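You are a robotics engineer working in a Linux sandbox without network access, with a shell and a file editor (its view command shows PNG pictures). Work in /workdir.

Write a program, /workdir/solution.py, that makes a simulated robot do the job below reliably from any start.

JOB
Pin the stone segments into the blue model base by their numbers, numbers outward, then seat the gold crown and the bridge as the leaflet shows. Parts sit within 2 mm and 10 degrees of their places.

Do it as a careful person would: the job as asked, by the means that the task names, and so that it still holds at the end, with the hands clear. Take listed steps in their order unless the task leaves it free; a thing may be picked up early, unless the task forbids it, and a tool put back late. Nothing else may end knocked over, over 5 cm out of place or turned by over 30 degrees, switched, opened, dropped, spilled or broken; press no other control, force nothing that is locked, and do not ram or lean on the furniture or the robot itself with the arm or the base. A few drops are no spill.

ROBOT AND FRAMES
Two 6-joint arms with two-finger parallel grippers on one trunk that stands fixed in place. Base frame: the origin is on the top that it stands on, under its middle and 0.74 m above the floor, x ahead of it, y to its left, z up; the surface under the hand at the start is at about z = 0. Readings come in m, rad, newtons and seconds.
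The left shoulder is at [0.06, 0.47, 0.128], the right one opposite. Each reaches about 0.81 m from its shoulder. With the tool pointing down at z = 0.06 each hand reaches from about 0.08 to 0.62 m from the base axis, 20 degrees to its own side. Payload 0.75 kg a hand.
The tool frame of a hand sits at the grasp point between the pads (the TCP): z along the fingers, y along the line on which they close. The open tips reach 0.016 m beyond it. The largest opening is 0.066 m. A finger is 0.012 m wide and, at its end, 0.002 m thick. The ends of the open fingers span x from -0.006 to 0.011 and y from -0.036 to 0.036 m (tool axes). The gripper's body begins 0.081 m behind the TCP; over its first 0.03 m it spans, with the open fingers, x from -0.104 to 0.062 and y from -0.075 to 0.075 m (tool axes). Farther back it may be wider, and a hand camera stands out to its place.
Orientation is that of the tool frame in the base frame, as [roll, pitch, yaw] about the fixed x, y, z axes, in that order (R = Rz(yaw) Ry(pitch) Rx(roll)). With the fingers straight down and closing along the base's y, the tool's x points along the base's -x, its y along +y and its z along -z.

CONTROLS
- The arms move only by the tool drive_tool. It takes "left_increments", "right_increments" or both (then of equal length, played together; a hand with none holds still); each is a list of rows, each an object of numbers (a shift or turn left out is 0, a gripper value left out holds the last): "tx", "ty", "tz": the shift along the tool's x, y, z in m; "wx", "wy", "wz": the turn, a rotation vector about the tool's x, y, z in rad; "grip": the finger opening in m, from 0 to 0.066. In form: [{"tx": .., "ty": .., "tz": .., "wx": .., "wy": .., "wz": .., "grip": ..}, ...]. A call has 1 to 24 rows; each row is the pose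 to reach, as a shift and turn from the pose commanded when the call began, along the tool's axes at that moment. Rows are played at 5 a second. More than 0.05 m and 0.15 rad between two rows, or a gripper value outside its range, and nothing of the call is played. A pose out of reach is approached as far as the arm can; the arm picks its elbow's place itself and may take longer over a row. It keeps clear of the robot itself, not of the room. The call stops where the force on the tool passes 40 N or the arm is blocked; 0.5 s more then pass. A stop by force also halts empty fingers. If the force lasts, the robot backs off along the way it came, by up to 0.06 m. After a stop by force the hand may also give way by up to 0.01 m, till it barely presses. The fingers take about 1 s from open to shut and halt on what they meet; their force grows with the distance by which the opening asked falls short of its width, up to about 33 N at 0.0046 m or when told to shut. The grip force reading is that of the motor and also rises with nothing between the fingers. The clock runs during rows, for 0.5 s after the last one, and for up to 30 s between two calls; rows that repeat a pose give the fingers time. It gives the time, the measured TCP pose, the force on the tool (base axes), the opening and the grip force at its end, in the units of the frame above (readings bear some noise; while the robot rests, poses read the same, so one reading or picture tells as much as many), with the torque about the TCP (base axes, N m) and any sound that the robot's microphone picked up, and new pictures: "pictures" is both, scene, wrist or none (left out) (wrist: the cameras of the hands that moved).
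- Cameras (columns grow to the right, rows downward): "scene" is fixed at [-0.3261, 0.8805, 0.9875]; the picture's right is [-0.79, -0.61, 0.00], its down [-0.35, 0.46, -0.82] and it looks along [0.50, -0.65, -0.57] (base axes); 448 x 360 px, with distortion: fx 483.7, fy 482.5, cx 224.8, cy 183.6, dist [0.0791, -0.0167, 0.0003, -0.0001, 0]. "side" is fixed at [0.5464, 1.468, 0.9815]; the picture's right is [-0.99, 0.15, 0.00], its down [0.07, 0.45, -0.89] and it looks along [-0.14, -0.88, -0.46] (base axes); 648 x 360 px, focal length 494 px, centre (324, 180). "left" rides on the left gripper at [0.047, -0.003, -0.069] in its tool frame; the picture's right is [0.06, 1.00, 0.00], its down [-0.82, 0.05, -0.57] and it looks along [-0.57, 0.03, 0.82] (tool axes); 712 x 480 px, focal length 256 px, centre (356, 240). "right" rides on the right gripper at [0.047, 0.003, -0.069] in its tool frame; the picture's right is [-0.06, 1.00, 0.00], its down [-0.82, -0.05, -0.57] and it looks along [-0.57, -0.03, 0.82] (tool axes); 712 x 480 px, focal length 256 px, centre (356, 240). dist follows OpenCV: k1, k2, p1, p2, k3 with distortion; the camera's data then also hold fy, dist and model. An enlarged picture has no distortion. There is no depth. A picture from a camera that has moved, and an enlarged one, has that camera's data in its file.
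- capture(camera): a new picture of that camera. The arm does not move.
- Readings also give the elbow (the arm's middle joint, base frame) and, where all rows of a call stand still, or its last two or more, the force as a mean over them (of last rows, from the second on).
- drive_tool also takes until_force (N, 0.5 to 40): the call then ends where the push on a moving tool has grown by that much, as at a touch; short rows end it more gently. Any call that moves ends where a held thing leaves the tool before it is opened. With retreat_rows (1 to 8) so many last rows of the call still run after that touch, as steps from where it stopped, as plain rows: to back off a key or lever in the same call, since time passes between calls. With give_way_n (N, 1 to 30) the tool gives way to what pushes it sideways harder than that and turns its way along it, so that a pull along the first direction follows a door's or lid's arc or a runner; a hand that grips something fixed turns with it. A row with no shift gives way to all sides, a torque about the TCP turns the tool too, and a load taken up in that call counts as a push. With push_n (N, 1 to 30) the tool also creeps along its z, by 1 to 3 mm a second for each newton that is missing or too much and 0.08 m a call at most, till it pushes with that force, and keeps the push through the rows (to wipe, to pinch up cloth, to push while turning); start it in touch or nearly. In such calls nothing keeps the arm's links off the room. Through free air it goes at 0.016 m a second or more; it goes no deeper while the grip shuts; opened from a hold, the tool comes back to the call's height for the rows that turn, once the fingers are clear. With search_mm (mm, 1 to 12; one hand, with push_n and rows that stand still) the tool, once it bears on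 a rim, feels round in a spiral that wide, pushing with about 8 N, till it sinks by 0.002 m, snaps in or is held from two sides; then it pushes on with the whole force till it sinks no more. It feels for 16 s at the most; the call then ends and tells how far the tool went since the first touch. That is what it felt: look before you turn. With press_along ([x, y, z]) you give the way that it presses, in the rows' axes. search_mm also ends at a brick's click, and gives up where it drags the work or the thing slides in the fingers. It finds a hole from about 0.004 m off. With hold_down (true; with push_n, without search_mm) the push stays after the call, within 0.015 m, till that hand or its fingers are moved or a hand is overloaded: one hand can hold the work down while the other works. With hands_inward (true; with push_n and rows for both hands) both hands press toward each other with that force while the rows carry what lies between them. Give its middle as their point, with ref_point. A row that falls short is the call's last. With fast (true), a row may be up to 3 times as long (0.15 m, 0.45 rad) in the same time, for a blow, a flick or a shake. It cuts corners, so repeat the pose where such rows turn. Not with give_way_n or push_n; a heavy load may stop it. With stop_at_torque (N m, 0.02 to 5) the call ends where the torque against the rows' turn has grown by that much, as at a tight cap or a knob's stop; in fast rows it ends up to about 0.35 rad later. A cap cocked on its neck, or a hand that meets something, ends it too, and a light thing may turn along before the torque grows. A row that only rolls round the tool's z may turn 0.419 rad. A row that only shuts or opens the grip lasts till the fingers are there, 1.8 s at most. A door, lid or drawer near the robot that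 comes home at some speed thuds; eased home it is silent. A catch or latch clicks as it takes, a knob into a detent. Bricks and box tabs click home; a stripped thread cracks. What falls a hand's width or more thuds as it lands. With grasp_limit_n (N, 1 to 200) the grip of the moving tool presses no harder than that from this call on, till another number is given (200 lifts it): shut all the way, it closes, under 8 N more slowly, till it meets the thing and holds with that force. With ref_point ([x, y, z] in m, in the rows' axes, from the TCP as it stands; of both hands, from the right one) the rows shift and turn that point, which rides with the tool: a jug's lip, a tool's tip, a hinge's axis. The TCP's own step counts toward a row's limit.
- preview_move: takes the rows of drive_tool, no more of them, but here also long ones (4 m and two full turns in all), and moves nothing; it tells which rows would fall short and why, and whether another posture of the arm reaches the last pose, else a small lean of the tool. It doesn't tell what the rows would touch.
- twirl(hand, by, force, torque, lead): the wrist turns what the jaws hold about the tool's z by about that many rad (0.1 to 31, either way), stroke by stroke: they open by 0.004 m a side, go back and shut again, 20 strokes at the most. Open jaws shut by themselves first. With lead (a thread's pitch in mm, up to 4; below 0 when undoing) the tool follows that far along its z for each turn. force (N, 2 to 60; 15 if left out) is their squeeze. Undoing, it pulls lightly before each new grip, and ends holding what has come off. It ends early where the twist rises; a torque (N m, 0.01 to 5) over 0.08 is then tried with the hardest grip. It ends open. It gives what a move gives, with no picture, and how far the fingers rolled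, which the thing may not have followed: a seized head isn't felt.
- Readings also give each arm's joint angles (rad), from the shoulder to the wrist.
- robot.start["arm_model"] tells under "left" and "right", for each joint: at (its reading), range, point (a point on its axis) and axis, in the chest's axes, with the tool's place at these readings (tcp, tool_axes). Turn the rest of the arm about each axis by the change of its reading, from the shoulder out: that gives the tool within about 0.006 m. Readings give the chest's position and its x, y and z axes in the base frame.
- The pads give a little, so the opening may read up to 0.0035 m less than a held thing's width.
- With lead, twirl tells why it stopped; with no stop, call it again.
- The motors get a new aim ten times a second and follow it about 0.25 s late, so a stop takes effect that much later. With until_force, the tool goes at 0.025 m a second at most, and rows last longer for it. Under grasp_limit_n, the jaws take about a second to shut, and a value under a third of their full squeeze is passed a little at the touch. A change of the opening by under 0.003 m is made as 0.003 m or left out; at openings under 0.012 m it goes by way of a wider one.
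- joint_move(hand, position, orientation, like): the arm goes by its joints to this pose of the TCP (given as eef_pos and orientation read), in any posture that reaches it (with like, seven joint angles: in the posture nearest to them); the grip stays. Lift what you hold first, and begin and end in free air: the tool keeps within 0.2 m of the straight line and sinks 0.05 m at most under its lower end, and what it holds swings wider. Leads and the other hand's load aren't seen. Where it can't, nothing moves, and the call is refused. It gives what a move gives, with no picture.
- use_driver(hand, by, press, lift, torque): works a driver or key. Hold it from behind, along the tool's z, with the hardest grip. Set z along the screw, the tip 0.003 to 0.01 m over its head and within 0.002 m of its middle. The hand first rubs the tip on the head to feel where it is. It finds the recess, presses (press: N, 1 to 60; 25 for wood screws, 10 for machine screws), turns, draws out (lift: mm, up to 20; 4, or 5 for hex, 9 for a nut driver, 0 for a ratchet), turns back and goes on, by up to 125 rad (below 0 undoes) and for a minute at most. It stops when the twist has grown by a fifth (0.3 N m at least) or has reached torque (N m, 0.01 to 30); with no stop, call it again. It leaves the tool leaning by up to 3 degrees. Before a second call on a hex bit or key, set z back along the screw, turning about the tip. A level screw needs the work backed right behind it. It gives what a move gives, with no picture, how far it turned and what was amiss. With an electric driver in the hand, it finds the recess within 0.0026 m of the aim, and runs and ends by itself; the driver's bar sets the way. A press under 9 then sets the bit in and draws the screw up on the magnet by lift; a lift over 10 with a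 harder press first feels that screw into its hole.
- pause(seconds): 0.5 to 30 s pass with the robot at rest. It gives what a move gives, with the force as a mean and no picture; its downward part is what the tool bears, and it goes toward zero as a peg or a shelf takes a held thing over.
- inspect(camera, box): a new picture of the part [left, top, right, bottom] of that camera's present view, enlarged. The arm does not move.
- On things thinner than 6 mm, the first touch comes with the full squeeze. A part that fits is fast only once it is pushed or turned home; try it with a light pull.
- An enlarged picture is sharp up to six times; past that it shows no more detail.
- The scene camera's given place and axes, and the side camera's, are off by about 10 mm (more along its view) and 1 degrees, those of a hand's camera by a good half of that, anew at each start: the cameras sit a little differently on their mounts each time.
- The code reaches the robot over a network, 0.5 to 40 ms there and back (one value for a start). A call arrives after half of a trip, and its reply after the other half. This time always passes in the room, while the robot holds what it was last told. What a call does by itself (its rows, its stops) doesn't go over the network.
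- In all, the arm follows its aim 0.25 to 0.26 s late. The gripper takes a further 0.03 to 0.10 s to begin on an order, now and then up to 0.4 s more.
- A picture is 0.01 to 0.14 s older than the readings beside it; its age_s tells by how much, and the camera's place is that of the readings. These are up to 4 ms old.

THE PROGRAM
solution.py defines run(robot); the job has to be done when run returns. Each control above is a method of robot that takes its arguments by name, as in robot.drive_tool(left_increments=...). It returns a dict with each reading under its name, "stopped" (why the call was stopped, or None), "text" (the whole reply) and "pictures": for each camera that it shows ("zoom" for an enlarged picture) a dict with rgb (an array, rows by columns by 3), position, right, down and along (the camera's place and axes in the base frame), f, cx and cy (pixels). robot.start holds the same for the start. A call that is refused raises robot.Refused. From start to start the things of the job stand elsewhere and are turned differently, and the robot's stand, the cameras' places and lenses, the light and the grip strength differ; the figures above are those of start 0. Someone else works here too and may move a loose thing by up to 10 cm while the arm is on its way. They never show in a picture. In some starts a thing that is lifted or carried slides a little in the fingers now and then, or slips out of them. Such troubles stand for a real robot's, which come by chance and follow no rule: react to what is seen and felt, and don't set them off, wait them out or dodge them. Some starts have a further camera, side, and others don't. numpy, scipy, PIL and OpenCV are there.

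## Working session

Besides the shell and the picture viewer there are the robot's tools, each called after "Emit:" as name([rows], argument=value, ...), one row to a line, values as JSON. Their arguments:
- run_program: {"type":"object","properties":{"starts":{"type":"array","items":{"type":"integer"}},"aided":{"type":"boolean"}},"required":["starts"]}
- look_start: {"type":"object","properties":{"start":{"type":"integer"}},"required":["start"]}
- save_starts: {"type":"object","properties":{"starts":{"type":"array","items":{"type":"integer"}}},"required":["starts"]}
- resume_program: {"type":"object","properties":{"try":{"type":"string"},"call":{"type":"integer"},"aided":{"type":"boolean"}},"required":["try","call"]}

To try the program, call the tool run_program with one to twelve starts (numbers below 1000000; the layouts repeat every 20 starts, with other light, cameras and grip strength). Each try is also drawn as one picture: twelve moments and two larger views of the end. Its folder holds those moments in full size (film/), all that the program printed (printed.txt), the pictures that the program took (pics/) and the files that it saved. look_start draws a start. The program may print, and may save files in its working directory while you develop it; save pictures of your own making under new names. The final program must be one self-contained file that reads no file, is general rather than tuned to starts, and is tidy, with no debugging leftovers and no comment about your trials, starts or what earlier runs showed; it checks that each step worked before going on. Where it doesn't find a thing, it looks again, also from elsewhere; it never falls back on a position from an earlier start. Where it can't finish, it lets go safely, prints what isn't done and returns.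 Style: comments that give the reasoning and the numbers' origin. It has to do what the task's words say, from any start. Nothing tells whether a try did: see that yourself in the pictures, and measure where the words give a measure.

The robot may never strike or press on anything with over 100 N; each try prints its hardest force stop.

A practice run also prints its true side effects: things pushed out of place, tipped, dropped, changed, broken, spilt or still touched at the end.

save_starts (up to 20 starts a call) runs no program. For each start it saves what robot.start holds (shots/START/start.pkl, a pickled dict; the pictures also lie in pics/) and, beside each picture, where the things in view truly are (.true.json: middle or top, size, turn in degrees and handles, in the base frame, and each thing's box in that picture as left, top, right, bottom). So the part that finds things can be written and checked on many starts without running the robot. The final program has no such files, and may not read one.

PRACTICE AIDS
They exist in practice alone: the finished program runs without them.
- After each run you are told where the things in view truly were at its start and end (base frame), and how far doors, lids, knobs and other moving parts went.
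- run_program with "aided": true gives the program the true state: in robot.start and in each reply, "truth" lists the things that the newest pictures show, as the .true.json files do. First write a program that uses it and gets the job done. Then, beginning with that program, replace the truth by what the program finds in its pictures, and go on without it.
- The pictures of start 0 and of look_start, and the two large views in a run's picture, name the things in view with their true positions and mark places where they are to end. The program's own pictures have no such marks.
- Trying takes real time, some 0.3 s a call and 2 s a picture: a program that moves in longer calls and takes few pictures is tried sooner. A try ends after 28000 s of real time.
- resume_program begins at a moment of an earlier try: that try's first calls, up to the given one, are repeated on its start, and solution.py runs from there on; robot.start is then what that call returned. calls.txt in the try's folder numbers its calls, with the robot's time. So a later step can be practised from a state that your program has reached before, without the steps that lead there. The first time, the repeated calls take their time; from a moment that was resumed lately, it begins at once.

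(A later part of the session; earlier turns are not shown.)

Emit:
look_start(start=1)

```text
time_s: 0.0
left_eef_pos: [0.3966, 0.4707, 0.2642]
left_orientation: [-3.142, -0.009, 3.141]
left_ft_force: [0.3, 0.0, 0.4]
left_moment: [-0.01, -0.02, -0.03]
left_gripper_width: 0.066
left_grasp_force: 0.0
left_joint angles: [-0.002, -0.063, 0.0, 1.524, 0.0, 1.691, -0.003]
left_elbow: [0.1, 0.4699, 0.4312]
right_eef_pos: [0.3176, -0.4943, 0.2694]
right_orientation: [-3.14, -0.008, 3.14]
right_ft_force: [-0.1, -0.2, 0.5]
right_moment: [-0.06, -0.01, 0.0]
right_gripper_width: 0.066
right_grasp_force: 0.1
right_joint angles: [-0.093, -0.318, 0.0, 1.765, -0.003, 1.705, -0.093]
right_elbow: [0.0229, -0.4669, 0.4319]
chest position: [0.0, -0.0001, 0.128]
chest axes: [[1.0, 0.0004, 0.0], [-0.0004, 1.0, 0.0], [0.0, 0.0, 1.0]]
pictures: runs/002_start1/pics/000_scene.png, runs/002_start1/pics/000_right.png, runs/002_start1/pics/000_left.png, runs/002_start1/pics/000_side.png
```

View /workdir/runs/002_start1/pics/000_right.png

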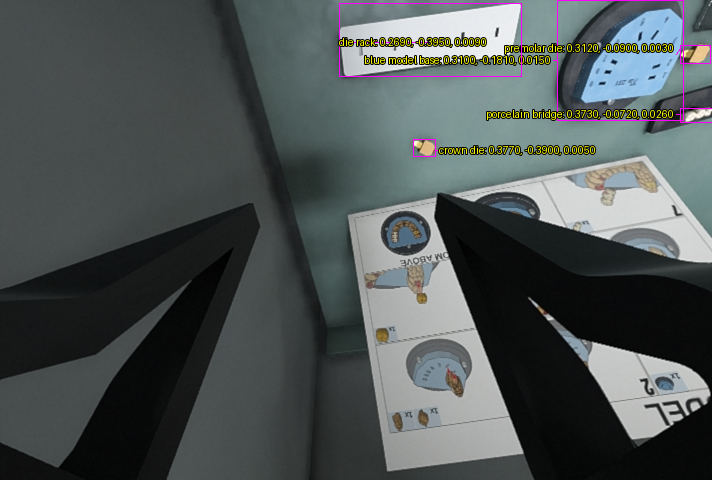

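View /workdir/shots/1/pics/000_scene.png

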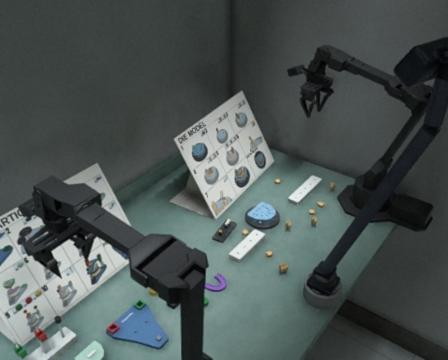

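```bash
mkdir -p /workdir/dev && cd /workdir && cat > dev/common.py <<'EOF'
import numpy as np, cv2, json, pickle, time
from scipy.spatial.transform import Rotation as Rot

def Rrpy(o): return Rot.from_euler('xyz', o).as_matrix()
def Rz(a): return Rot.from_euler('z', a).as_matrix()
def Ry(a): return Rot.from_euler('y', a).as_matrix()
def Rx(a): return Rot.from_euler('x', a).as_matrix()
DOWN = np.array([[-1.,0,0],[0,1,0],[0,0,-1]])

class Arm:
    def __init__(s, robot, side):
        s.r = robot; s.side = side
        s.last = robot.start
        s.p = np.array(robot.start[side+'_eef_pos']); s.R = Rrpy(robot.start[side+'_orientation'])
    def meas(s):
        return np.array(s.last[s.side+'_eef_pos']), Rrpy(s.last[s.side+'_orientation'])
    def go(s, p, R=None, grip=None, step=0.04, rstep=0.14, hold=0, **kw):
        p = np.array(p, float); R = s.R if R is None else R
        while True:
            d = s.R.T @ (p - s.p); w = Rot.from_matrix(s.R.T @ R).as_rotvec()
            n = max(1, int(np.ceil(max(np.linalg.norm(d)/step, np.linalg.norm(w)/rstep))))
            m = min(n, 24-hold)
            rows = []
            for i in list(range(1, m+1))+[m]*hold:
                a = d*i/n; b = w*i/n
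                row = dict(tx=a[0],ty=a[1],tz=a[2],wx=b[0],wy=b[1],wz=b[2])
                row = {k: float(v) for k,v in row.items()}
                if grip is not None: row['grip'] = grip
                rows.append(row)
            s.last = s.r.drive_tool(**{s.side+'_increments': rows}, **kw)
            s.p = s.p + s.R @ (d*m/n); s.R = s.R @ Rot.from_rotvec(w*m/n).as_matrix()
            if s.last['stopped']: print('STOPPED', s.last['text'])
            if m == n or s.last['stopped']: return s.last
EOF
cat > dev/e1.py <<'EOF'
def run(robot):
    print(robot.start.get('truth'))
    r = robot.inspect(camera='scene', box=[165,85,285,205])
    print(r['text']); print({k:(v if k!='rgb' else v.shape) for k,v in r['pictures']['zoom'].items()})
    r = robot.inspect(camera='scene', box=[205,170,345,290])
    A = Arm(robot,'right')
    # look at leaflet
    R = Ry(-0.35) @ DOWN
    r = A.go([0.40,-0.22,0.30], R, pictures='wrist')
    print(r['text'])
    for box in ([100,0,356,200],[300,0,556,200],[100,150,356,350],[300,150,556,350]):
        robot.inspect(camera='right', box=box)
    R = Ry(0.6) @ DOWN
    r = A.go([0.30,-0.18,0.25], R, pictures='wrist')
    print(r['text'])
    r = A.go([0.30,-0.18,0.10], R, pictures='wrist')
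    print(r['text'])
    r = robot.inspect(camera='right', box=[256,140,456,340])
    print({k:(v if k!='rgb' else v.shape) for k,v in r['pictures']['zoom'].items()})
    print(r.get('truth'))
EOF
cat dev/common.py dev/e1.py > solution.py
```

```text
(no output)
```

Emit:
run_program(starts=[1], aided=true)

```text
start 1: the program ran to its end; ended at 6 s after 10 calls; force stops 0; side effects: none; picture: runs/003_start1/film.png
truly, at the start (base frame, m): blue model base middle [0.31, -0.181, 0.015], turned -90.0 degrees; molar segment middle [0.186, -0.358, 0.004], turned -98.0 degrees; crown die middle [0.377, -0.39, 0.005], turned -29.0 degrees; three-tooth segment middle [0.129, -0.013, 0.018], turned -119.0 degrees; left incisor segment middle [0.214, -0.184, 0.018], turned -83.0 degrees; right incisor segment middle [0.159, -0.252, 0.018], turned -80.0 degrees; canine segment middle [0.197, -0.458, 0.018], turned 8.0 degrees; premolar die middle [0.312, -0.09, 0.003], turned -8.0 degrees; gap segment middle [0.189, -0.305, 0.005], turned -70.0 degrees; bridge die middle [0.199, -0.045, 0.005], turned 159.0 degrees; porcelain bridge middle [0.373, -0.072, 0.026], turned -81.0 degrees; incisal pin middle [0.44, 0.512, 0.049], turned -90.0 degrees; green upper model middle [0.343, 0.505, 0.014], turned -90.0 degrees; post rack middle [0.439, 0.56, 0.012], turned -90.0 degrees; die rack middle [0.269, -0.395, 0.009], turned -90.0 degrees; articulator frame middle [0.307, 0.375, 0.011], turned -90.0 degrees
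truly, at the end (base frame, m): blue model base middle [0.31, -0.181, 0.015], turned -90.0 degrees; molar segment middle [0.186, -0.358, 0.004], turned -98.0 degrees; crown die middle [0.377, -0.39, 0.005], turned -29.0 degrees; three-tooth segment middle [0.129, -0.013, 0.018], turned -119.0 degrees; left incisor segment middle [0.214, -0.184, 0.018], turned -83.0 degrees; right incisor segment middle [0.159, -0.252, 0.018], turned -80.0 degrees; canine segment middle [0.197, -0.458, 0.018], turned 8.0 degrees; premolar die middle [0.312, -0.09, 0.003], turned -8.0 degrees; gap segment middle [0.189, -0.305, 0.005], turned -70.0 degrees; bridge die middle [0.199, -0.045, 0.005], turned 159.0 degrees; porcelain bridge middle [0.373, -0.072, 0.026], turned -81.0 degrees; crown stand middle [0.369, -0.051, 0.013], turned -81.0 degrees; die rack middle [0.269, -0.035, 0.009], turned -90.0 degrees; incisal pin middle [0.44, 0.512, 0.049], turned -90.0 degrees; die rack middle [0.269, -0.395, 0.009], turned -90.0 degrees; leaflet middle [0.541, -0.283, 0.133], turned -85.0 degrees
.9978, -0.0405]), 'down': array([ 0.9984, -0.0504,  0.0248]), 'along': array([ 0.0227, -0.0417, -0.9989]), 'f': 614.7, 'cx': 356.0, 'cy': 240.0, 'age_s': 0.045, 'rgb': (480, 712, 3)}
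[{'name': 'blue model base', 'centre': [0.31, -0.181, 0.015], 'size': [0.116, 0.116, 0.03], 'yaw': -90.0, 'tilt': 0, 'foot_top_z': [0.0, 0.03]}, {'name': 'molar segment', 'centre': [0.186, -0.358, 0.004], 'size': [0.009, 0.016, 0.034], 'yaw': -98.0, 'tilt': 90, 'foot_top_z': [-0.001, 0.009]}, {'name': 'crown die', 'centre': [0.377, -0.39, 0.005], 'size': [0.011, 0.016, 0.031], 'yaw': -29.0, 'tilt': 90, 'foot_top_z': [-0.001, 0.011]}, {'name': 'three-tooth segment', 'centre': [0.129, -0.013, 0.018], 'size': [0.025, 0.017, 0.036], 'yaw': -119.0, 'tilt': 1, 'foot_top_z': [0.0, 0.036]}, {'name': 'left incisor segment', 'centre': [0.214, -0.184, 0.018], 'size': [0.019, 0.017, 0.036], 'yaw': -83.0, 'tilt': 0, 'foot_top_z': [0.0, 0.036]}, {'name': 'right incisor segment', 'centre': [0.159, -0.252, 0.018], 'size': [0.02, 0.017, 0.036], 'yaw': -80.0, 'tilt': 0, 'foot_top_z': [0.0, 0.036]}, {'name': 'canine segment', 'centre': [0.197, -0.458, 0.018], 'size': [0.017, 0.016, 0.036], 'yaw': 8.0, 'tilt': 0, 'foot_top_z': [0.0, 0.036]}, {'name': 'premolar die', 'centre': [0.312, -0.09, 0.003], 'size': [0.008, 0.016, 0.031], 'yaw': -8.0, 'tilt': 90, 'foot_top_z': [-0.001, 0.008]}, {'name': 'gap segment', 'centre': [0.189, -0.305, 0.005], 'size': [0.01, 0.016, 0.026], 'yaw': -70.0, 'tilt': 90, 'foot_top_z': [-0.001, 0.01]}, {'name': 'bridge die', 'centre': [0.199, -0.045, 0.005], 'size': [0.01, 0.016, 0.031], 'yaw': 159.0, 'tilt': 90, 'foot_top_z': [0.0, 0.01]}, {'name': 'porcelain bridge', 'centre': [0.373, -0.072, 0.026], 'size': [0.028, 0.011, 0.008], 'yaw': -81.0, 'tilt': 0, 'foot_top_z': [0.022, 0.03]}, {'name': 'crown stand', 'centre': [0.369, -0.051, 0.013], 'size': [0.1, 0.04, 0.026], 'yaw': -81.0, 'tilt': 0, 'foot_top_z': [0.0, 0.026]}, {'name': 'die rack', 'centre': [0.269, -0.035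, 0.009], 'size': [0.14, 0.04, 0.018], 'yaw': -90.0, 'tilt': 0, 'foot_top_z': [0.0, 0.018]}, {'name': 'incisal pin', 'centre': [0.44, 0.512, 0.049], 'size': [0.014, 0.014, 0.086], 'yaw': -90.0, 'tilt': 2, 'foot_top_z': [0.006, 0.092]}, {'name': 'die rack', 'centre': [0.269, -0.395, 0.009], 'size': [0.174, 0.04, 0.018], 'yaw': -90.0, 'tilt': 0, 'foot_top_z': [0.0, 0.018]}, {'name': 'leaflet', 'centre': [0.541, -0.283, 0.133], 'size': [0.42, 0.193, 0.265], 'yaw': -85.0, 'tilt': 0, 'foot_top_z': [0.0, 0.265]}]
```

```bash
cd /workdir; ls runs/003_start1 runs/003_start1/*/; cat runs/003_start1/calls.txt; cut -c1-400 runs/003_start1/printed.txt | head -120
```

```text
runs/003_start1:
calls.txt
film
film.png
pics
printed.txt
solution.py

runs/003_start1/film/:
00_0s.png
01_0s.png
02_0s.png
03_6s.png
04_6s.png
05_6s.png
06_6s.png
07_6s.png
08_6s.png
09_6s.png
10_6s.png
11_6s.png

runs/003_start1/pics/:
000_left.json
000_left.png
000_right.json
000_right.png
000_scene.json
000_scene.png
000_side.json
000_side.png
001_zoom.json
001_zoom.png
002_zoom.json
002_zoom.png
003_right.json
003_right.png
004_zoom.json
004_zoom.png
005_zoom.json
005_zoom.png
006_zoom.json
006_zoom.png
007_zoom.json
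007_zoom.png
008_right.json
008_right.png
009_right.json
009_right.png
011_zoom.json
011_zoom.png
1 0.1 s inspect
2 0.1 s inspect
3 2.2 s drive_tool
4 2.3 s inspect
5 2.3 s inspect
6 2.3 s inspect
7 2.3 s inspect
8 4.5 s drive_tool
9 5.8 s drive_tool
10 5.8 s inspect
[{'name': 'blue model base', 'centre': [0.31, -0.181, 0.015], 'size': [0.116, 0.116, 0.03], 'yaw': -90.0, 'tilt': 0, 'foot_top_z': [0.0, 0.03]}, {'name': 'molar segment', 'centre': [0.186, -0.358, 0.004], 'size': [0.009, 0.016, 0.034], 'yaw': -98.0, 'tilt': 90, 'foot_top_z': [-0.001, 0.009]}, {'name': 'crown die', 'centre': [0.377, -0.39, 0.005], 'size': [0.011, 0.016, 0.031], 'yaw': -29.0, 'tilt'
2.99 times; it has an f, cx and cy of its own
{'position': array([-0.3417,  0.8838,  1.0172]), 'right': array([-0.8019, -0.5975,  0.    ]), 'down': array([-0.3503,  0.4702, -0.8101]), 'along': array([ 0.484 , -0.6496, -0.5863]), 'f': 1444.7, 'cx': 223.3, 'cy': 294.3, 'age_s': 0.034, 'rgb': (358, 448, 3)}
time_s: 2.2
left_eef_pos: [0.3969, 0.471, 0.2641]
left_orientation: [3.14, -0.009, 3.141]
left_ft_force: [0.6, -0.1, 0.9]
left_moment: [0.0, 0.1, -0.02]
left_gripper_width: 0.066
left_grasp_force: 0.0
left_joint angles: [-0.002, -0.063, 0.0, 1.525, -0.002, 1.689, -0.003]
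left_elbow: [0.1, 0.4699, 0.4312]
right_eef_pos: [0.3991, -0.2228, 0.2989]
right_orientation: [-3.13, 0.345, -3.135]
right_ft_force: [-3.7, -3.6, -3.1]
right_moment: [0.0, 0.04, -0.01]
right_gripper_width: 0.066
right_grasp_force: 0.0
right_joint angles: [0.744, 0.052, 0.0, 1.311, -0.239, 1.529, 0.717]
right_elbow: [0.115, -0.419, 0.4252]
right joints allow a turn about the tool's z of: [2.269, -3.665]
chest position: [0.0, -0.0001, 0.128]
chest axes: [[1.0, 0.0, 0.0], [0.0, 1.0, 0.0], [0.0, 0.0, 1.0]]
time_s: 4.5
left_eef_pos: [0.3969, 0.4709, 0.2639]
left_orientation: [3.14, -0.009, 3.141]
left_ft_force: [0.7, 0.2, 1.3]
left_moment: [-0.01, 0.12, 0.02]
left_gripper_width: 0.066
left_grasp_force: 0.0
left_joint angles: [-0.002, -0.063, 0.0, 1.525, -0.002, 1.689, -0.003]
left_elbow: [0.1, 0.4699, 0.4312]
right_eef_pos: [0.3, -0.1808, 0.2517]
right_orientation: [-3.138, -0.581, 3.141]
right_ft_force: [0.4, 0.5, 1.4]
right_moment: [0.06, -0.11, -0.1]
right_gripper_width: 0.066
right_grasp_force: 0.0
right_joint angles: [0.691, 0.337, 0.0, 1.143, 0.414, 2.093, 0.82]
right_elbow: [0.18, -0.371, 0.391]
right joints allow a turn about the tool's z of: [2.094, -3.84]
chest position: [0.0, -0.0001, 0.128]
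chest axes: [[1.0, 0.0, 0.0], [0.0, 1.0, 0.0], [0.0, 0.0, 1.0]]
time_s: 5.8
left_eef_pos: [0.3969, 0.4708, 0.2639]
left_orientation: [3.14, -0.009, 3.141]
left_ft_force: [-0.2, -0.7, 0.5]
left_moment: [-0.02, -0.01, -0.02]
left_gripper_width: 0.066
left_grasp_force: 0.0
left_joint angles: [-0.002, -0.063, 0.0, 1.525, -0.002, 1.689, -0.003]
left_elbow: [0.1, 0.4699, 0.4312]
right_eef_pos: [0.3018, -0.1821, 0.1044]
right_orientation: [-3.133, -0.59, 3.135]
right_ft_force: [0.7, 0.7, 1.8]
right_moment: [-0.06, 0.14, 0.02]
right_gripper_width: 0.066
right_grasp_force: 0.1
right_joint angles: [0.686, 0.419, 0.0, 1.52, 0.358, 1.679, 0.641]
right_elbow: [0.196, -0.3579, 0.3779]
right joints allow a turn about the tool's z of: [2.269, -3.665]
chest position: [0.0, -0.0001, 0.128]
chest axes: [[1.0, 0.0, 0.0], [0.0, 1.0, 0.0], [0.0, 0.0, 1.0]]
{'position': array([ 0.302 , -0.1775,  0.1873]), 'right': array([ 0.0514,  0.9978, -0.0405]), 'down': array([ 0.9984, -0.0504,  0.0248]), 'along': array([ 0.0227, -0.0417, -0.9989]), 'f': 614.7, 'cx': 356.0, 'cy': 240.0, 'age_s': 0.045, 'rgb': (480, 712, 3)}
[{'name': 'blue model base', 'centre': [0.31, -0.181, 0.015], 'size': [0.116, 0.116, 0.03], 'yaw': -90.0, 'tilt': 0, 'foot_top_z': [0.0, 0.03]}, {'name': 'molar segment', 'centre': [0.186, -0.358, 0.004], 'size': [0.009, 0.016, 0.034], 'yaw': -98.0, 'tilt': 90, 'foot_top_z': [-0.001, 0.009]}, {'name': 'crown die', 'centre': [0.377, -0.39, 0.005], 'size': [0.011, 0.016, 0.031], 'yaw': -29.0, 'tilt'
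```

View /workdir/runs/003_start1/film.png

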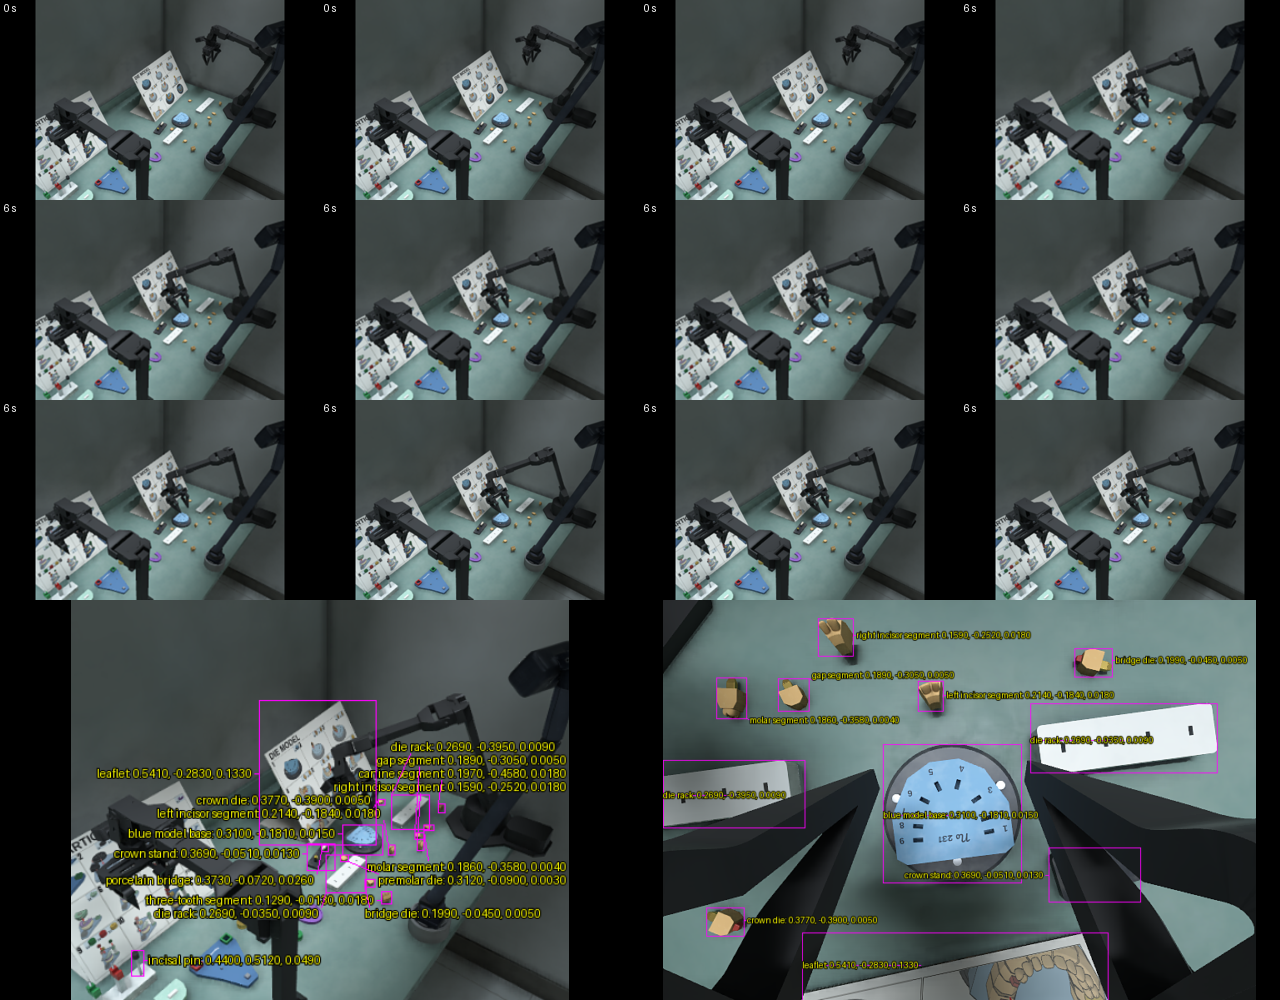

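View /workdir/runs/003_start1/pics/011_zoom.png

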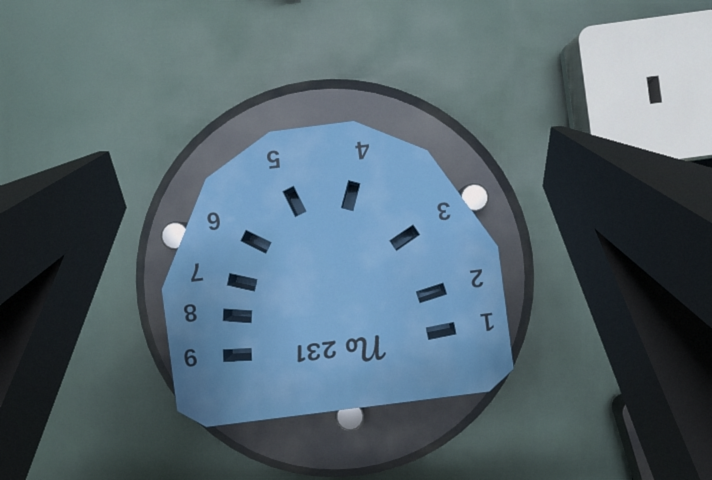

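View /workdir/runs/003_start1/pics/003_right.png

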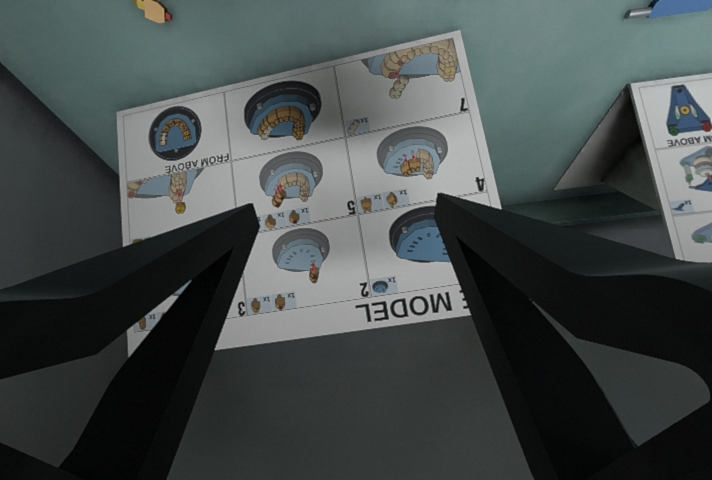

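View /workdir/runs/003_start1/pics/001_zoom.png

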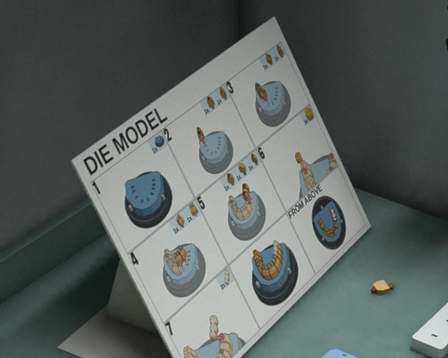

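View /workdir/runs/003_start1/pics/008_right.png

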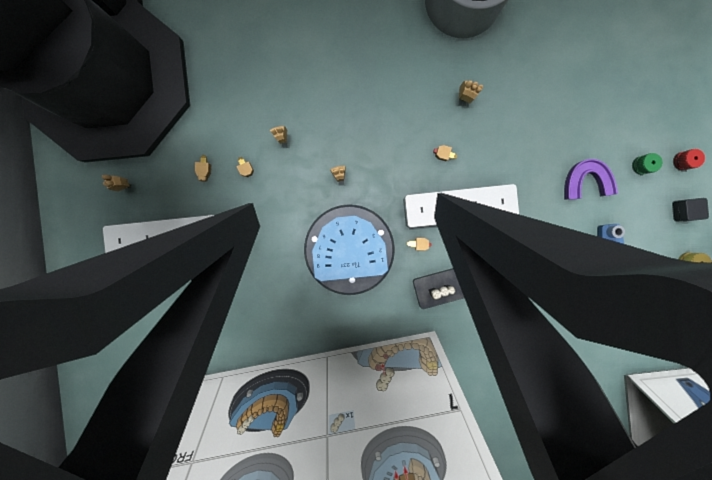

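```bash
cd /workdir && cat >> dev/common.py <<'EOF'

def proj(c, P):
    P = np.asarray(P, float) - c['position']
    z = P @ c['along']
    return np.stack([c['cx'] + c['f']*(P @ c['right'])/z, c['cy'] + c['f']*(P @ c['down'])/z], -1)
def zoom_at(robot, cam, c, P, half):
    u, v = proj(c, P)
    hw, hh = half*712/480, half
    u = min(max(u, hw), 712-hw); v = min(max(v, hh), 480-hh)
    return robot.inspect(camera=cam, box=[int(u-hw), int(v-hh), int(u+hw), int(v+hh)])
EOF
cat > dev/e2.py <<'EOF'
def run(robot):
    A = Arm(robot,'right')
    # leaflet: middle 0.541,-0.283,0.133, facing -x, leaning back
    Rl = Rz(np.radians(5))
    c0 = np.array([0.53,-0.283,0.14])
    up = Rl @ np.array([0.55,0,0.83]); lf = Rl @ np.array([0,1.,0])
    R = Rl @ Ry(-0.25) @ DOWN
    for i,a in enumerate((0.075,-0.01,-0.095)):
        for j,b in enumerate((0.105,0,-0.105)):
            P = c0 + a*up + b*lf
            d = R @ np.array([-0.35,0,0.94])
            cam = P - 0.27*d
            p = cam - R @ np.array([0.047,0,-0.069])
            r = A.go(p, R, pictures='wrist')
            zoom_at(robot,'right', r['pictures']['right'], P, 55)
EOF
cat dev/common.py dev/e2.py > solution.py
```

```text
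(no output)
```

Emit:
run_program(starts=[1], aided=true)

```text
start 1: the program ran to its end; ended at 13 s after 18 calls; force stops 0; side effects: none; picture: runs/004_start1/film.png
truly, at the start (base frame, m): blue model base middle [0.31, -0.181, 0.015], turned -90.0 degrees; molar segment middle [0.186, -0.358, 0.004], turned -98.0 degrees; crown die middle [0.377, -0.39, 0.005], turned -29.0 degrees; three-tooth segment middle [0.129, -0.013, 0.018], turned -119.0 degrees; left incisor segment middle [0.214, -0.184, 0.018], turned -83.0 degrees; right incisor segment middle [0.159, -0.252, 0.018], turned -80.0 degrees; canine segment middle [0.197, -0.458, 0.018], turned 8.0 degrees; premolar die middle [0.312, -0.09, 0.003], turned -8.0 degrees; gap segment middle [0.189, -0.305, 0.005], turned -70.0 degrees; bridge die middle [0.199, -0.045, 0.005], turned 159.0 degrees; porcelain bridge middle [0.373, -0.072, 0.026], turned -81.0 degrees; incisal pin middle [0.44, 0.512, 0.049], turned -90.0 degrees; green upper model middle [0.343, 0.505, 0.014], turned -90.0 degrees; post rack middle [0.439, 0.56, 0.012], turned -90.0 degrees; die rack middle [0.269, -0.395, 0.009], turned -90.0 degrees; articulator frame middle [0.307, 0.375, 0.011], turned -90.0 degrees
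truly, at the end (base frame, m): blue model base middle [0.31, -0.181, 0.015], turned -90.0 degrees; molar segment middle [0.186, -0.358, 0.004], turned -98.0 degrees; crown die middle [0.377, -0.39, 0.005], turned -29.0 degrees; three-tooth segment middle [0.129, -0.013, 0.018], turned -119.0 degrees; left incisor segment middle [0.214, -0.184, 0.018], turned -83.0 degrees; right incisor segment middle [0.159, -0.252, 0.018], turned -80.0 degrees; canine segment middle [0.197, -0.458, 0.018], turned 8.0 degrees; premolar die middle [0.312, -0.09, 0.003], turned -8.0 degrees; gap segment middle [0.189, -0.305, 0.005], turned -70.0 degrees; bridge die middle [0.199, -0.045, 0.005], turned 159.0 degrees; porcelain bridge middle [0.373, -0.072, 0.026], turned -81.0 degrees; incisal pin middle [0.44, 0.512, 0.049], turned -90.0 degrees; die rack middle [0.269, -0.395, 0.009], turned -90.0 degrees; leaflet middle [0.541, -0.283, 0.133], turned -85.0 degrees; green upper model middle [0.343, 0.505, 0.014], turned -90.0 degrees; post rack middle [0.439, 0.56, 0.012], turned -90.0 degrees
```

```bash
cd /workdir && cat > dev/mont.py <<'EOF'
import sys, cv2, numpy as np
def mont(ims, cols, scale=1.0, labels=None):
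    ims = [cv2.resize(i, None, fx=scale, fy=scale, interpolation=cv2.INTER_AREA if scale<1 else cv2.INTER_CUBIC) if scale!=1 else i.copy() for i in ims]
    h = max(i.shape[0] for i in ims); w = max(i.shape[1] for i in ims)
    rows = (len(ims)+cols-1)//cols
    out = np.zeros((rows*h, cols*w, 3), np.uint8)
    for k,i in enumerate(ims):
        if i.ndim==2: i = np.dstack([i]*3)
        if labels: 
            i = np.ascontiguousarray(i); cv2.putText(i, str(labels[k]), (3,14), 0, 0.45, (0,255,255), 1)
        out[k//cols*h:k//cols*h+i.shape[0], k%cols*w:k%cols*w+i.shape[1]] = i
    return out
if __name__=='__main__':
    out, cols, scale, rot = sys.argv[1], int(sys.argv[2]), float(sys.argv[3]), int(sys.argv[4])
    fs = sys.argv[5:]
    ims = [cv2.imread(f) for f in fs]
    if rot: ims = [i[::-1,::-1].copy() for i in ims]
    cv2.imwrite(out, mont(ims, cols, scale, [f.split('/')[-1][:-4] for f in fs]))
EOF
python3 dev/mont.py /tmp/m.png 3 0.8 1 runs/004_start1/pics/*zoom.png
```

```text
(no output)
```

View /tmp/m.png

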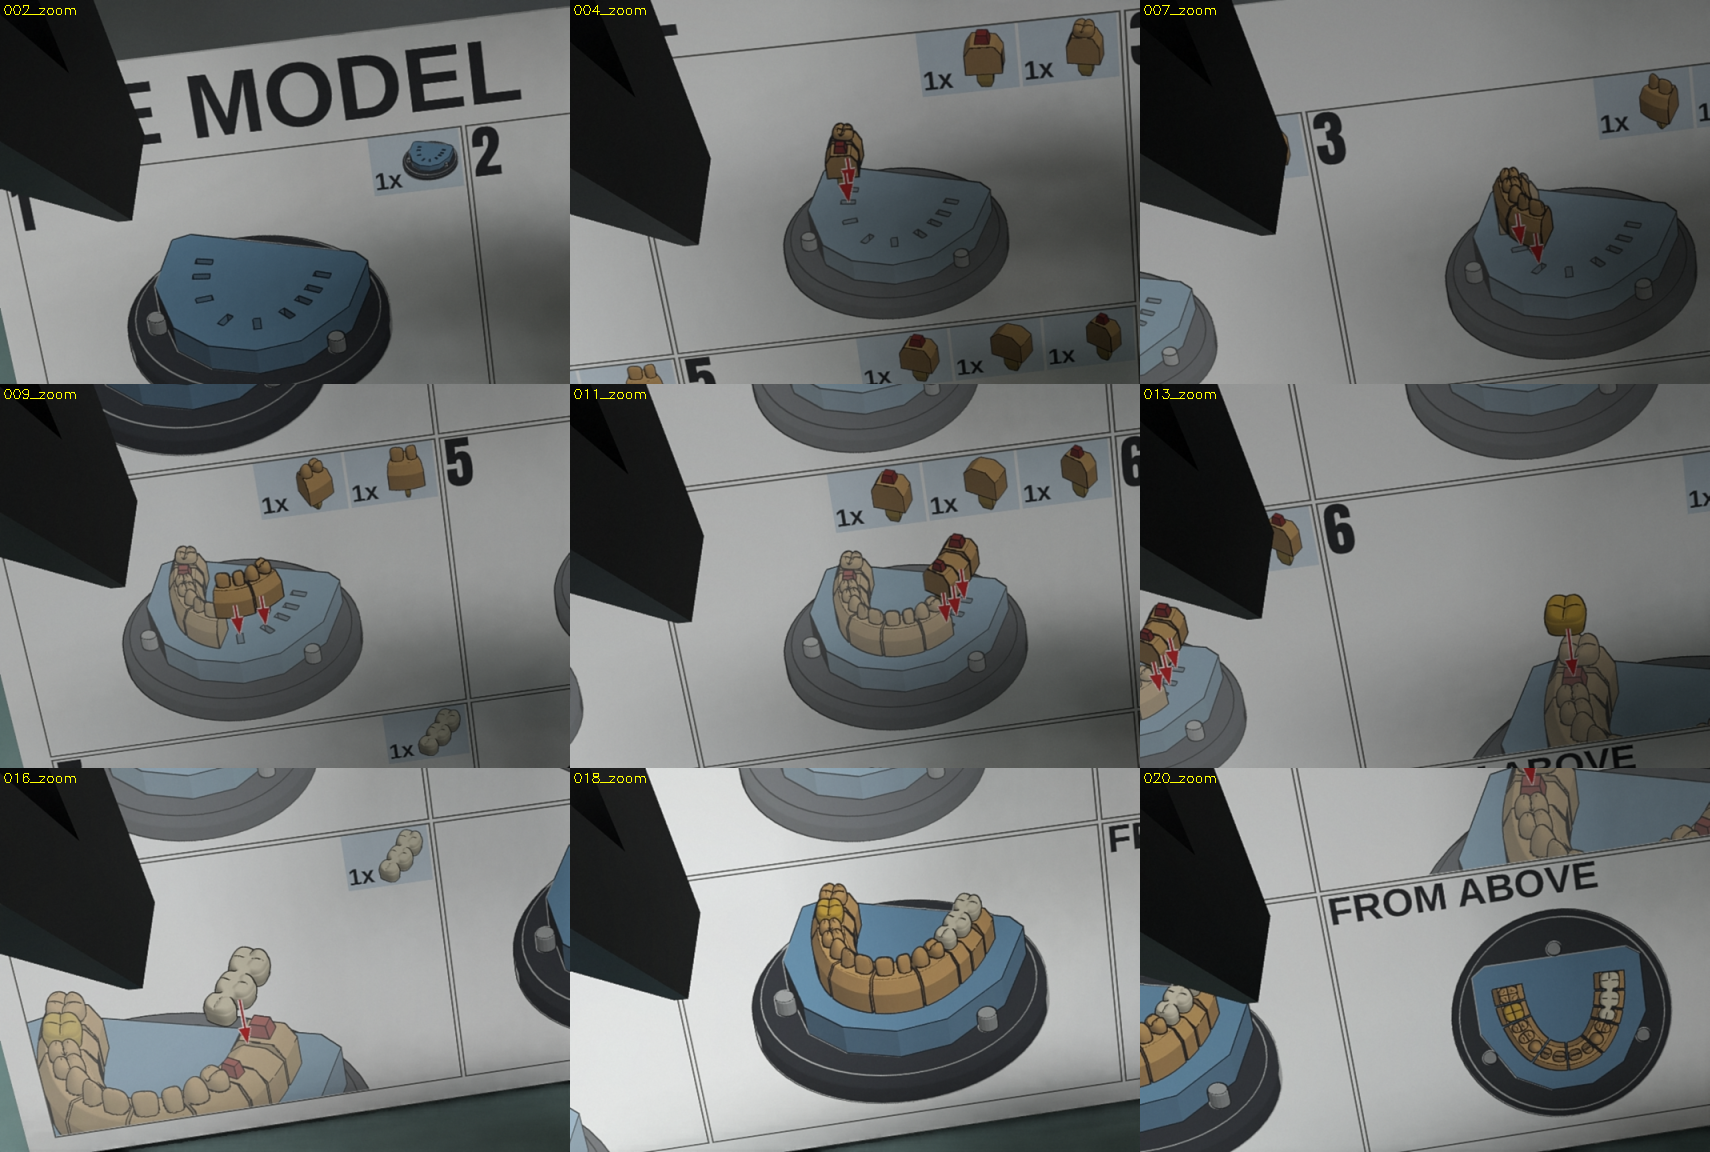

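```bash
cd /workdir && cat > dev/e3.py <<'EOF'
def run(robot):
    A = Arm(robot,'right')
    T = {t['name']:t for t in robot.start['truth']}
    names = ['molar segment','crown die','three-tooth segment','left incisor segment','right incisor segment','canine segment','premolar die','gap segment','bridge die','porcelain bridge']
    A.go(A.p+[0,0,-0.1])
    for n in names:
        P = np.array(T[n]['centre'])
        az = np.arctan2(P[1]+0.47, P[0]-0.06)
        for k,(yaw,pitch) in enumerate(((0,0.0),(1.6,-0.3),(-1.6,-0.3))):
            R = Rz(az+yaw) @ Ry(pitch) @ DOWN
            d = R @ np.array([-0.5,0,0.866])
            cam = P - 0.15*d
            p = cam - R @ np.array([0.047,0,-0.069])
            r = A.go(p, R, pictures='wrist')
            print(n, k, p, r['right_eef_pos'])
            zoom_at(robot,'right', r['pictures']['right'], P, 45)
        A.go(A.p+[0,0,0.05])
EOF
cat dev/common.py dev/e3.py > solution.py
```

```text
(no output)
```

Emit:
run_program(starts=[1], aided=true)

```text
start 1: the program ran to its end; ended at 39 s after 71 calls; force stops 0; side effects: pressed on wallx- with the arm or base; picture: runs/005_start1/film.png
truly, at the start (base frame, m): blue model base middle [0.31, -0.181, 0.015], turned -90.0 degrees; molar segment middle [0.186, -0.358, 0.004], turned -98.0 degrees; crown die middle [0.377, -0.39, 0.005], turned -29.0 degrees; three-tooth segment middle [0.129, -0.013, 0.018], turned -119.0 degrees; left incisor segment middle [0.214, -0.184, 0.018], turned -83.0 degrees; right incisor segment middle [0.159, -0.252, 0.018], turned -80.0 degrees; canine segment middle [0.197, -0.458, 0.018], turned 8.0 degrees; premolar die middle [0.312, -0.09, 0.003], turned -8.0 degrees; gap segment middle [0.189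, -0.305, 0.005], turned -70.0 degrees; bridge die middle [0.199, -0.045, 0.005], turned 159.0 degrees; porcelain bridge middle [0.373, -0.072, 0.026], turned -81.0 degrees; incisal pin middle [0.44, 0.512, 0.049], turned -90.0 degrees; green upper model middle [0.343, 0.505, 0.014], turned -90.0 degrees; post rack middle [0.439, 0.56, 0.012], turned -90.0 degrees; die rack middle [0.269, -0.395, 0.009], turned -90.0 degrees; articulator frame middle [0.307, 0.375, 0.011], turned -90.0 degrees
truly, at the end (base frame, m): blue model base middle [0.31, -0.181, 0.015], turned -90.0 degrees; molar segment middle [0.186, -0.358, 0.004], turned -98.0 degrees; crown die middle [0.377, -0.39, 0.005], turned -29.0 degrees; three-tooth segment middle [0.129, -0.013, 0.018], turned -119.0 degrees; left incisor segment middle [0.214, -0.184, 0.018], turned -83.0 degrees; right incisor segment middle [0.159, -0.252, 0.018], turned -80.0 degrees; canine segment middle [0.197, -0.458, 0.018], turned 8.0 degrees; premolar die middle [0.312, -0.09, 0.003], turned -8.0 degrees; gap segment middle [0.189, -0.305, 0.005], turned -70.0 degrees; bridge die middle [0.199, -0.045, 0.005], turned 159.0 degrees; porcelain bridge middle [0.373, -0.072, 0.026], turned -81.0 degrees; incisal pin middle [0.44, 0.512, 0.049], turned -90.0 degrees; green upper model middle [0.343, 0.505, 0.014], turned -90.0 degrees; post rack middle [0.439, 0.56, 0.012], turned -90.0 degrees; articulator frame middle [0.307, 0.375, 0.011], turned -90.0 degrees; leaflet middle [0.608, 0.375, 0.133], turned -90.0 degrees
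 -0.0003, 0.128]
chest axes: [[1.0, 0.0, 0.0], [0.0, 1.0, 0.0], [0.0, 0.0, 1.0]]
hardest press of base, trunk or arm so far: 192 N
stops so far: 2
stopped in row 3 (right hand): the arm was blocked (upper arm on something outside); the commanded pose is now the measured one
canine segment 0 [ 0.1691068 -0.4604432  0.0789   ] [0.1821, -0.3532, 0.2948]
canine segment 1 [ 0.20220439 -0.50244292  0.06790543] [0.1773, -0.3512, 0.2941]
canine segment 2 [ 0.1943988  -0.41332907  0.06790543] [0.1772, -0.3512, 0.294]
premolar die 0 [ 0.29652513 -0.11333513  0.0639    ] [0.1729, -0.3472, 0.3237]
premolar die 1 [ 0.34999792 -0.11363084  0.05290543] [0.173, -0.3465, 0.3238]
premolar die 2 [ 0.27544631 -0.06419136  0.05290543] [0.1725, -0.3458, 0.324]
STOPPED time_s: 30.6
left_eef_pos: [0.397, 0.4709, 0.2637]
left_orientation: [3.138, -0.007, 3.14]
left_ft_force: [-0.6, -0.2, 0.5]
left_moment: [-0.04, 0.01, -0.01]
left_gripper_width: 0.066
left_grasp_force: 0.0
left_joint angles: [0.0, -0.065, 0.0, 1.527, -0.003, 1.686, -0.003]
left_elbow: [0.1, 0.4699, 0.4312]
right_eef_pos: [0.1583, -0.3314, 0.32]
right_orientation: [-3.117, 0.332, 0.839]
right_ft_force: [-1.5, -1.3, -4.0]
right_moment: [0.16, -0.13, -0.03]
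right_gripper_width: 0.066
right_grasp_force: 0.0
right_joint angles: [0.902, -0.377, 0.0, 1.677, 0.054, 2.169, -3.054]
right_elbow: [0.0261, -0.513, 0.4291]
right joints allow a turn about the tool's z of: [6.109, 0.0]
the right upper arm leant on something, up to 44 N
chest position: [0.0, -0.0001, 0.128]
chest axes: [[1.0, 0.0, 0.0], [0.0, 1.0, -0.0002], [0.0, 0.0002, 1.0]]
hardest press of base, trunk or arm so far: 192 N
stops so far: 3
stopped in row 3 (right hand): the arm was blocked (upper arm on something outside); the commanded pose is now the measured one
gap segment 0 [ 0.17175418 -0.3270586   0.0659    ] [0.1583, -0.3314, 0.32]
gap segment 1 [ 0.22504141 -0.33151933  0.05490543] [0.1584, -0.3321, 0.3204]
gap segment 2 [ 0.15456809 -0.276422    0.05490543] [0.1582, -0.3319, 0.3206]
bridge die 0 [ 0.19029605 -0.0716128   0.0659    ] [0.1574, -0.3309, 0.3273]
bridge die 1 [ 0.24191775 -0.05766194  0.05490543] [0.1572, -0.3307, 0.3274]
bridge die 2 [ 0.15689456 -0.02985436  0.05490543] [0.1565, -0.3305, 0.3275]
porcelain bridge 0 [ 0.35569123 -0.09400924  0.0869    ] [0.156, -0.3298, 0.328]
porcelain bridge 1 [ 0.4089655  -0.0986222   0.07590543] [0.1555, -0.3293, 0.3278]
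porcelain bridge 2 [ 0.33864988 -0.04332374  0.07590543] [0.1548, -0.3291, 0.3278]
```

```bash
cd /workdir; cat runs/005_start1/printed.txt | cut -c1-200; ls runs/005_start1/pics/*zoom.png | head -15 | xargs python3 dev/mont.py /tmp/m.png 3 0.7 1;  ls runs/005_start1/pics/*zoom.png | tail -15 | xargs python3 dev/mont.py /tmp/m2.png 3 0.7 1
```

```text
STOPPED time_s: 3.0
left_eef_pos: [0.3969, 0.4708, 0.264]
left_orientation: [3.14, -0.009, 3.141]
left_ft_force: [-0.1, 0.5, 1.4]
left_moment: [-0.02, 0.09, -0.03]
left_gripper_width: 0.066
left_grasp_force: 0.1
left_joint angles: [-0.002, -0.063, 0.0, 1.525, -0.002, 1.689, -0.003]
left_elbow: [0.1, 0.4699, 0.4312]
right_eef_pos: [0.198, -0.4059, 0.0842]
right_orientation: [3.142, -0.018, -2.597]
right_ft_force: [-1.2, -0.1, -2.4]
right_moment: [0.09, -0.11, -0.01]
right_gripper_width: 0.066
right_grasp_force: 0.2
right_joint angles: [0.438, -0.585, 0.0, 2.594, -0.002, 1.152, -0.106]
right_elbow: [-0.045, -0.519, 0.411]
right joints allow a turn about the tool's z of: [1.222, -0.873]
the right upper arm leant on something, up to 122 N
chest position: [0.0, -0.0002, 0.128]
chest axes: [[1.0, -0.0001, 0.0], [0.0001, 1.0, -0.0001], [0.0, 0.0001, 1.0]]
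hardest press of base, trunk or arm so far: 121 N
stops so far: 1
stopped in row 6 (right hand): the arm was blocked (upper arm on something outside); the commanded pose is now the measured one
molar segment 0 [ 0.16507254 -0.37660219  0.0649    ] [0.198, -0.4059, 0.0842]
molar segment 1 [ 0.2166919  -0.39056172  0.05390543] [0.2452, -0.4282, 0.074]
molar segment 2 [ 0.1572612  -0.32370219  0.05390543] [0.2257, -0.394, 0.0742]
crown die 0 [ 0.34985119 -0.39685143  0.0659    ] [0.2257, -0.3926, 0.1216]
crown die 1 [ 0.38921142 -0.43304811  0.05490543] [0.2247, -0.3908, 0.1217]
crown die 2 [ 0.3673223  -0.34631247  0.05490543] [0.2244, -0.3903, 0.1223]
three-tooth segment 0 [ 0.12481981 -0.04068621  0.0789    ] [0.2244, -0.3881, 0.1699]
three-tooth segment 1 [ 0.17342133 -0.01838555  0.06790543] [0.224, -0.3869, 0.1701]
three-tooth segment 2 [ 0.0849688  -0.00503057  0.06790543] [0.2232, -0.3851, 0.1703]
left incisor segment 0 [ 0.2007252  -0.20865319  0.0789    ] [0.2139, -0.3773, 0.2211]
left incisor segment 1 [ 0.25400074 -0.20405491  0.06790543] [0.2131, -0.3766, 0.2209]
left incisor segment 2 [ 0.17523816 -0.16164428  0.06790543] [0.2126, -0.3753, 0.2207]
right incisor segment 0 [ 0.14742233 -0.27749426  0.0789    ] [0.2099, -0.3733, 0.2674]
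right incisor segment 1 [ 0.20026509 -0.26930465  0.06790543] [0.2094, -0.3722, 0.2677]
right incisor segment 2 [ 0.11881542 -0.23231604  0.06790543] [0.2088, -0.3713, 0.2678]
STOPPED time_s: 23.6
left_eef_pos: [0.397, 0.4707, 0.2637]
left_orientation: [3.14, -0.007, 3.14]
left_ft_force: [-0.7, -0.4, -0.2]
left_moment: [-0.03, 0.03, -0.02]
left_gripper_width: 0.066
left_grasp_force: 0.0
left_joint angles: [0.0, -0.063, 0.0, 1.527, -0.002, 1.688, -0.003]
left_elbow: [0.1, 0.4699, 0.4312]
right_eef_pos: [0.1821, -0.3532, 0.2948]
right_orientation: [3.103, 0.3, 0.452]
right_ft_force: [1.2, 0.4, 1.5]
right_moment: [0.0, 0.06, -0.01]
right_gripper_width: 0.066
right_grasp_force: 0.2
right_joint angles: [0.716, -0.414, 0.0, 1.787, 0.045, 2.068, -2.868]
right_elbow: [0.0099, -0.5138, 0.427]
right joints allow a turn about the tool's z of: [5.76, -0.175]
the right upper arm leant on something, up to 195 N
chest position: [0.0, -0.0003, 0.128]
chest axes: [[1.0, 0.0, 0.0], [0.0, 1.0, 0.0], [0.0, 0.0, 1.0]]
hardest press of base, trunk or arm so far: 192 N
stops so far: 2
stopped in row 3 (right hand): the arm was blocked (upper arm on something outside); the commanded pose is now the measured one
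canine segment 0 [ 0.1691068 -0.4604432  0.0789   ] [0.1821, -0.3532, 0.2948]
canine segment 1 [ 0.20220439 -0.50244292  0.06790543] [0.1773, -0.3512, 0.2941]
canine segment 2 [ 0.1943988  -0.41332907  0.06790543] [0.1772, -0.3512, 0.294]
premolar die 0 [ 0.29652513 -0.11333513  0.0639    ] [0.1729, -0.3472, 0.3237]
premolar die 1 [ 0.34999792 -0.11363084  0.05290543] [0.173, -0.3465, 0.3238]
premolar die 2 [ 0.27544631 -0.06419136  0.05290543] [0.1725, -0.3458, 0.324]
STOPPED time_s: 30.6
left_eef_pos: [0.397, 0.4709, 0.2637]
left_orientation: [3.138, -0.007, 3.14]
left_ft_force: [-0.6, -0.2, 0.5]
left_moment: [-0.04, 0.01, -0.01]
left_gripper_width: 0.066
left_grasp_force: 0.0
left_joint angles: [0.0, -0.065, 0.0, 1.527, -0.003, 1.686, -0.003]
left_elbow: [0.1, 0.4699, 0.4312]
right_eef_pos: [0.1583, -0.3314, 0.32]
right_orientation: [-3.117, 0.332, 0.839]
right_ft_force: [-1.5, -1.3, -4.0]
right_moment: [0.16, -0.13, -0.03]
right_gripper_width: 0.066
right_grasp_force: 0.0
right_joint angles: [0.902, -0.377, 0.0, 1.677, 0.054, 2.169, -3.054]
right_elbow: [0.0261, -0.513, 0.4291]
right joints allow a turn about the tool's z of: [6.109, 0.0]
the right upper arm leant on something, up to 44 N
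chest position: [0.0, -0.0001, 0.128]
chest axes: [[1.0, 0.0, 0.0], [0.0, 1.0, -0.0002], [0.0, 0.0002, 1.0]]
hardest press of base, trunk or arm so far: 192 N
stops so far: 3
stopped in row 3 (right hand): the arm was blocked (upper arm on something outside); the commanded pose is now the measured one
gap segment 0 [ 0.17175418 -0.3270586   0.0659    ] [0.1583, -0.3314, 0.32]
gap segment 1 [ 0.22504141 -0.33151933  0.05490543] [0.1584, -0.3321, 0.3204]
gap segment 2 [ 0.15456809 -0.276422    0.05490543] [0.1582, -0.3319, 0.3206]
bridge die 0 [ 0.19029605 -0.0716128   0.0659    ] [0.1574, -0.3309, 0.3273]
bridge die 1 [ 0.24191775 -0.05766194  0.05490543] [0.1572, -0.3307, 0.3274]
bridge die 2 [ 0.15689456 -0.02985436  0.05490543] [0.1565, -0.3305, 0.3275]
porcelain bridge 0 [ 0.35569123 -0.09400924  0.0869    ] [0.156, -0.3298, 0.328]
porcelain bridge 1 [ 0.4089655  -0.0986222   0.07590543] [0.1555, -0.3293, 0.3278]
porcelain bridge 2 [ 0.33864988 -0.04332374  0.07590543] [0.1548, -0.3291, 0.3278]
```

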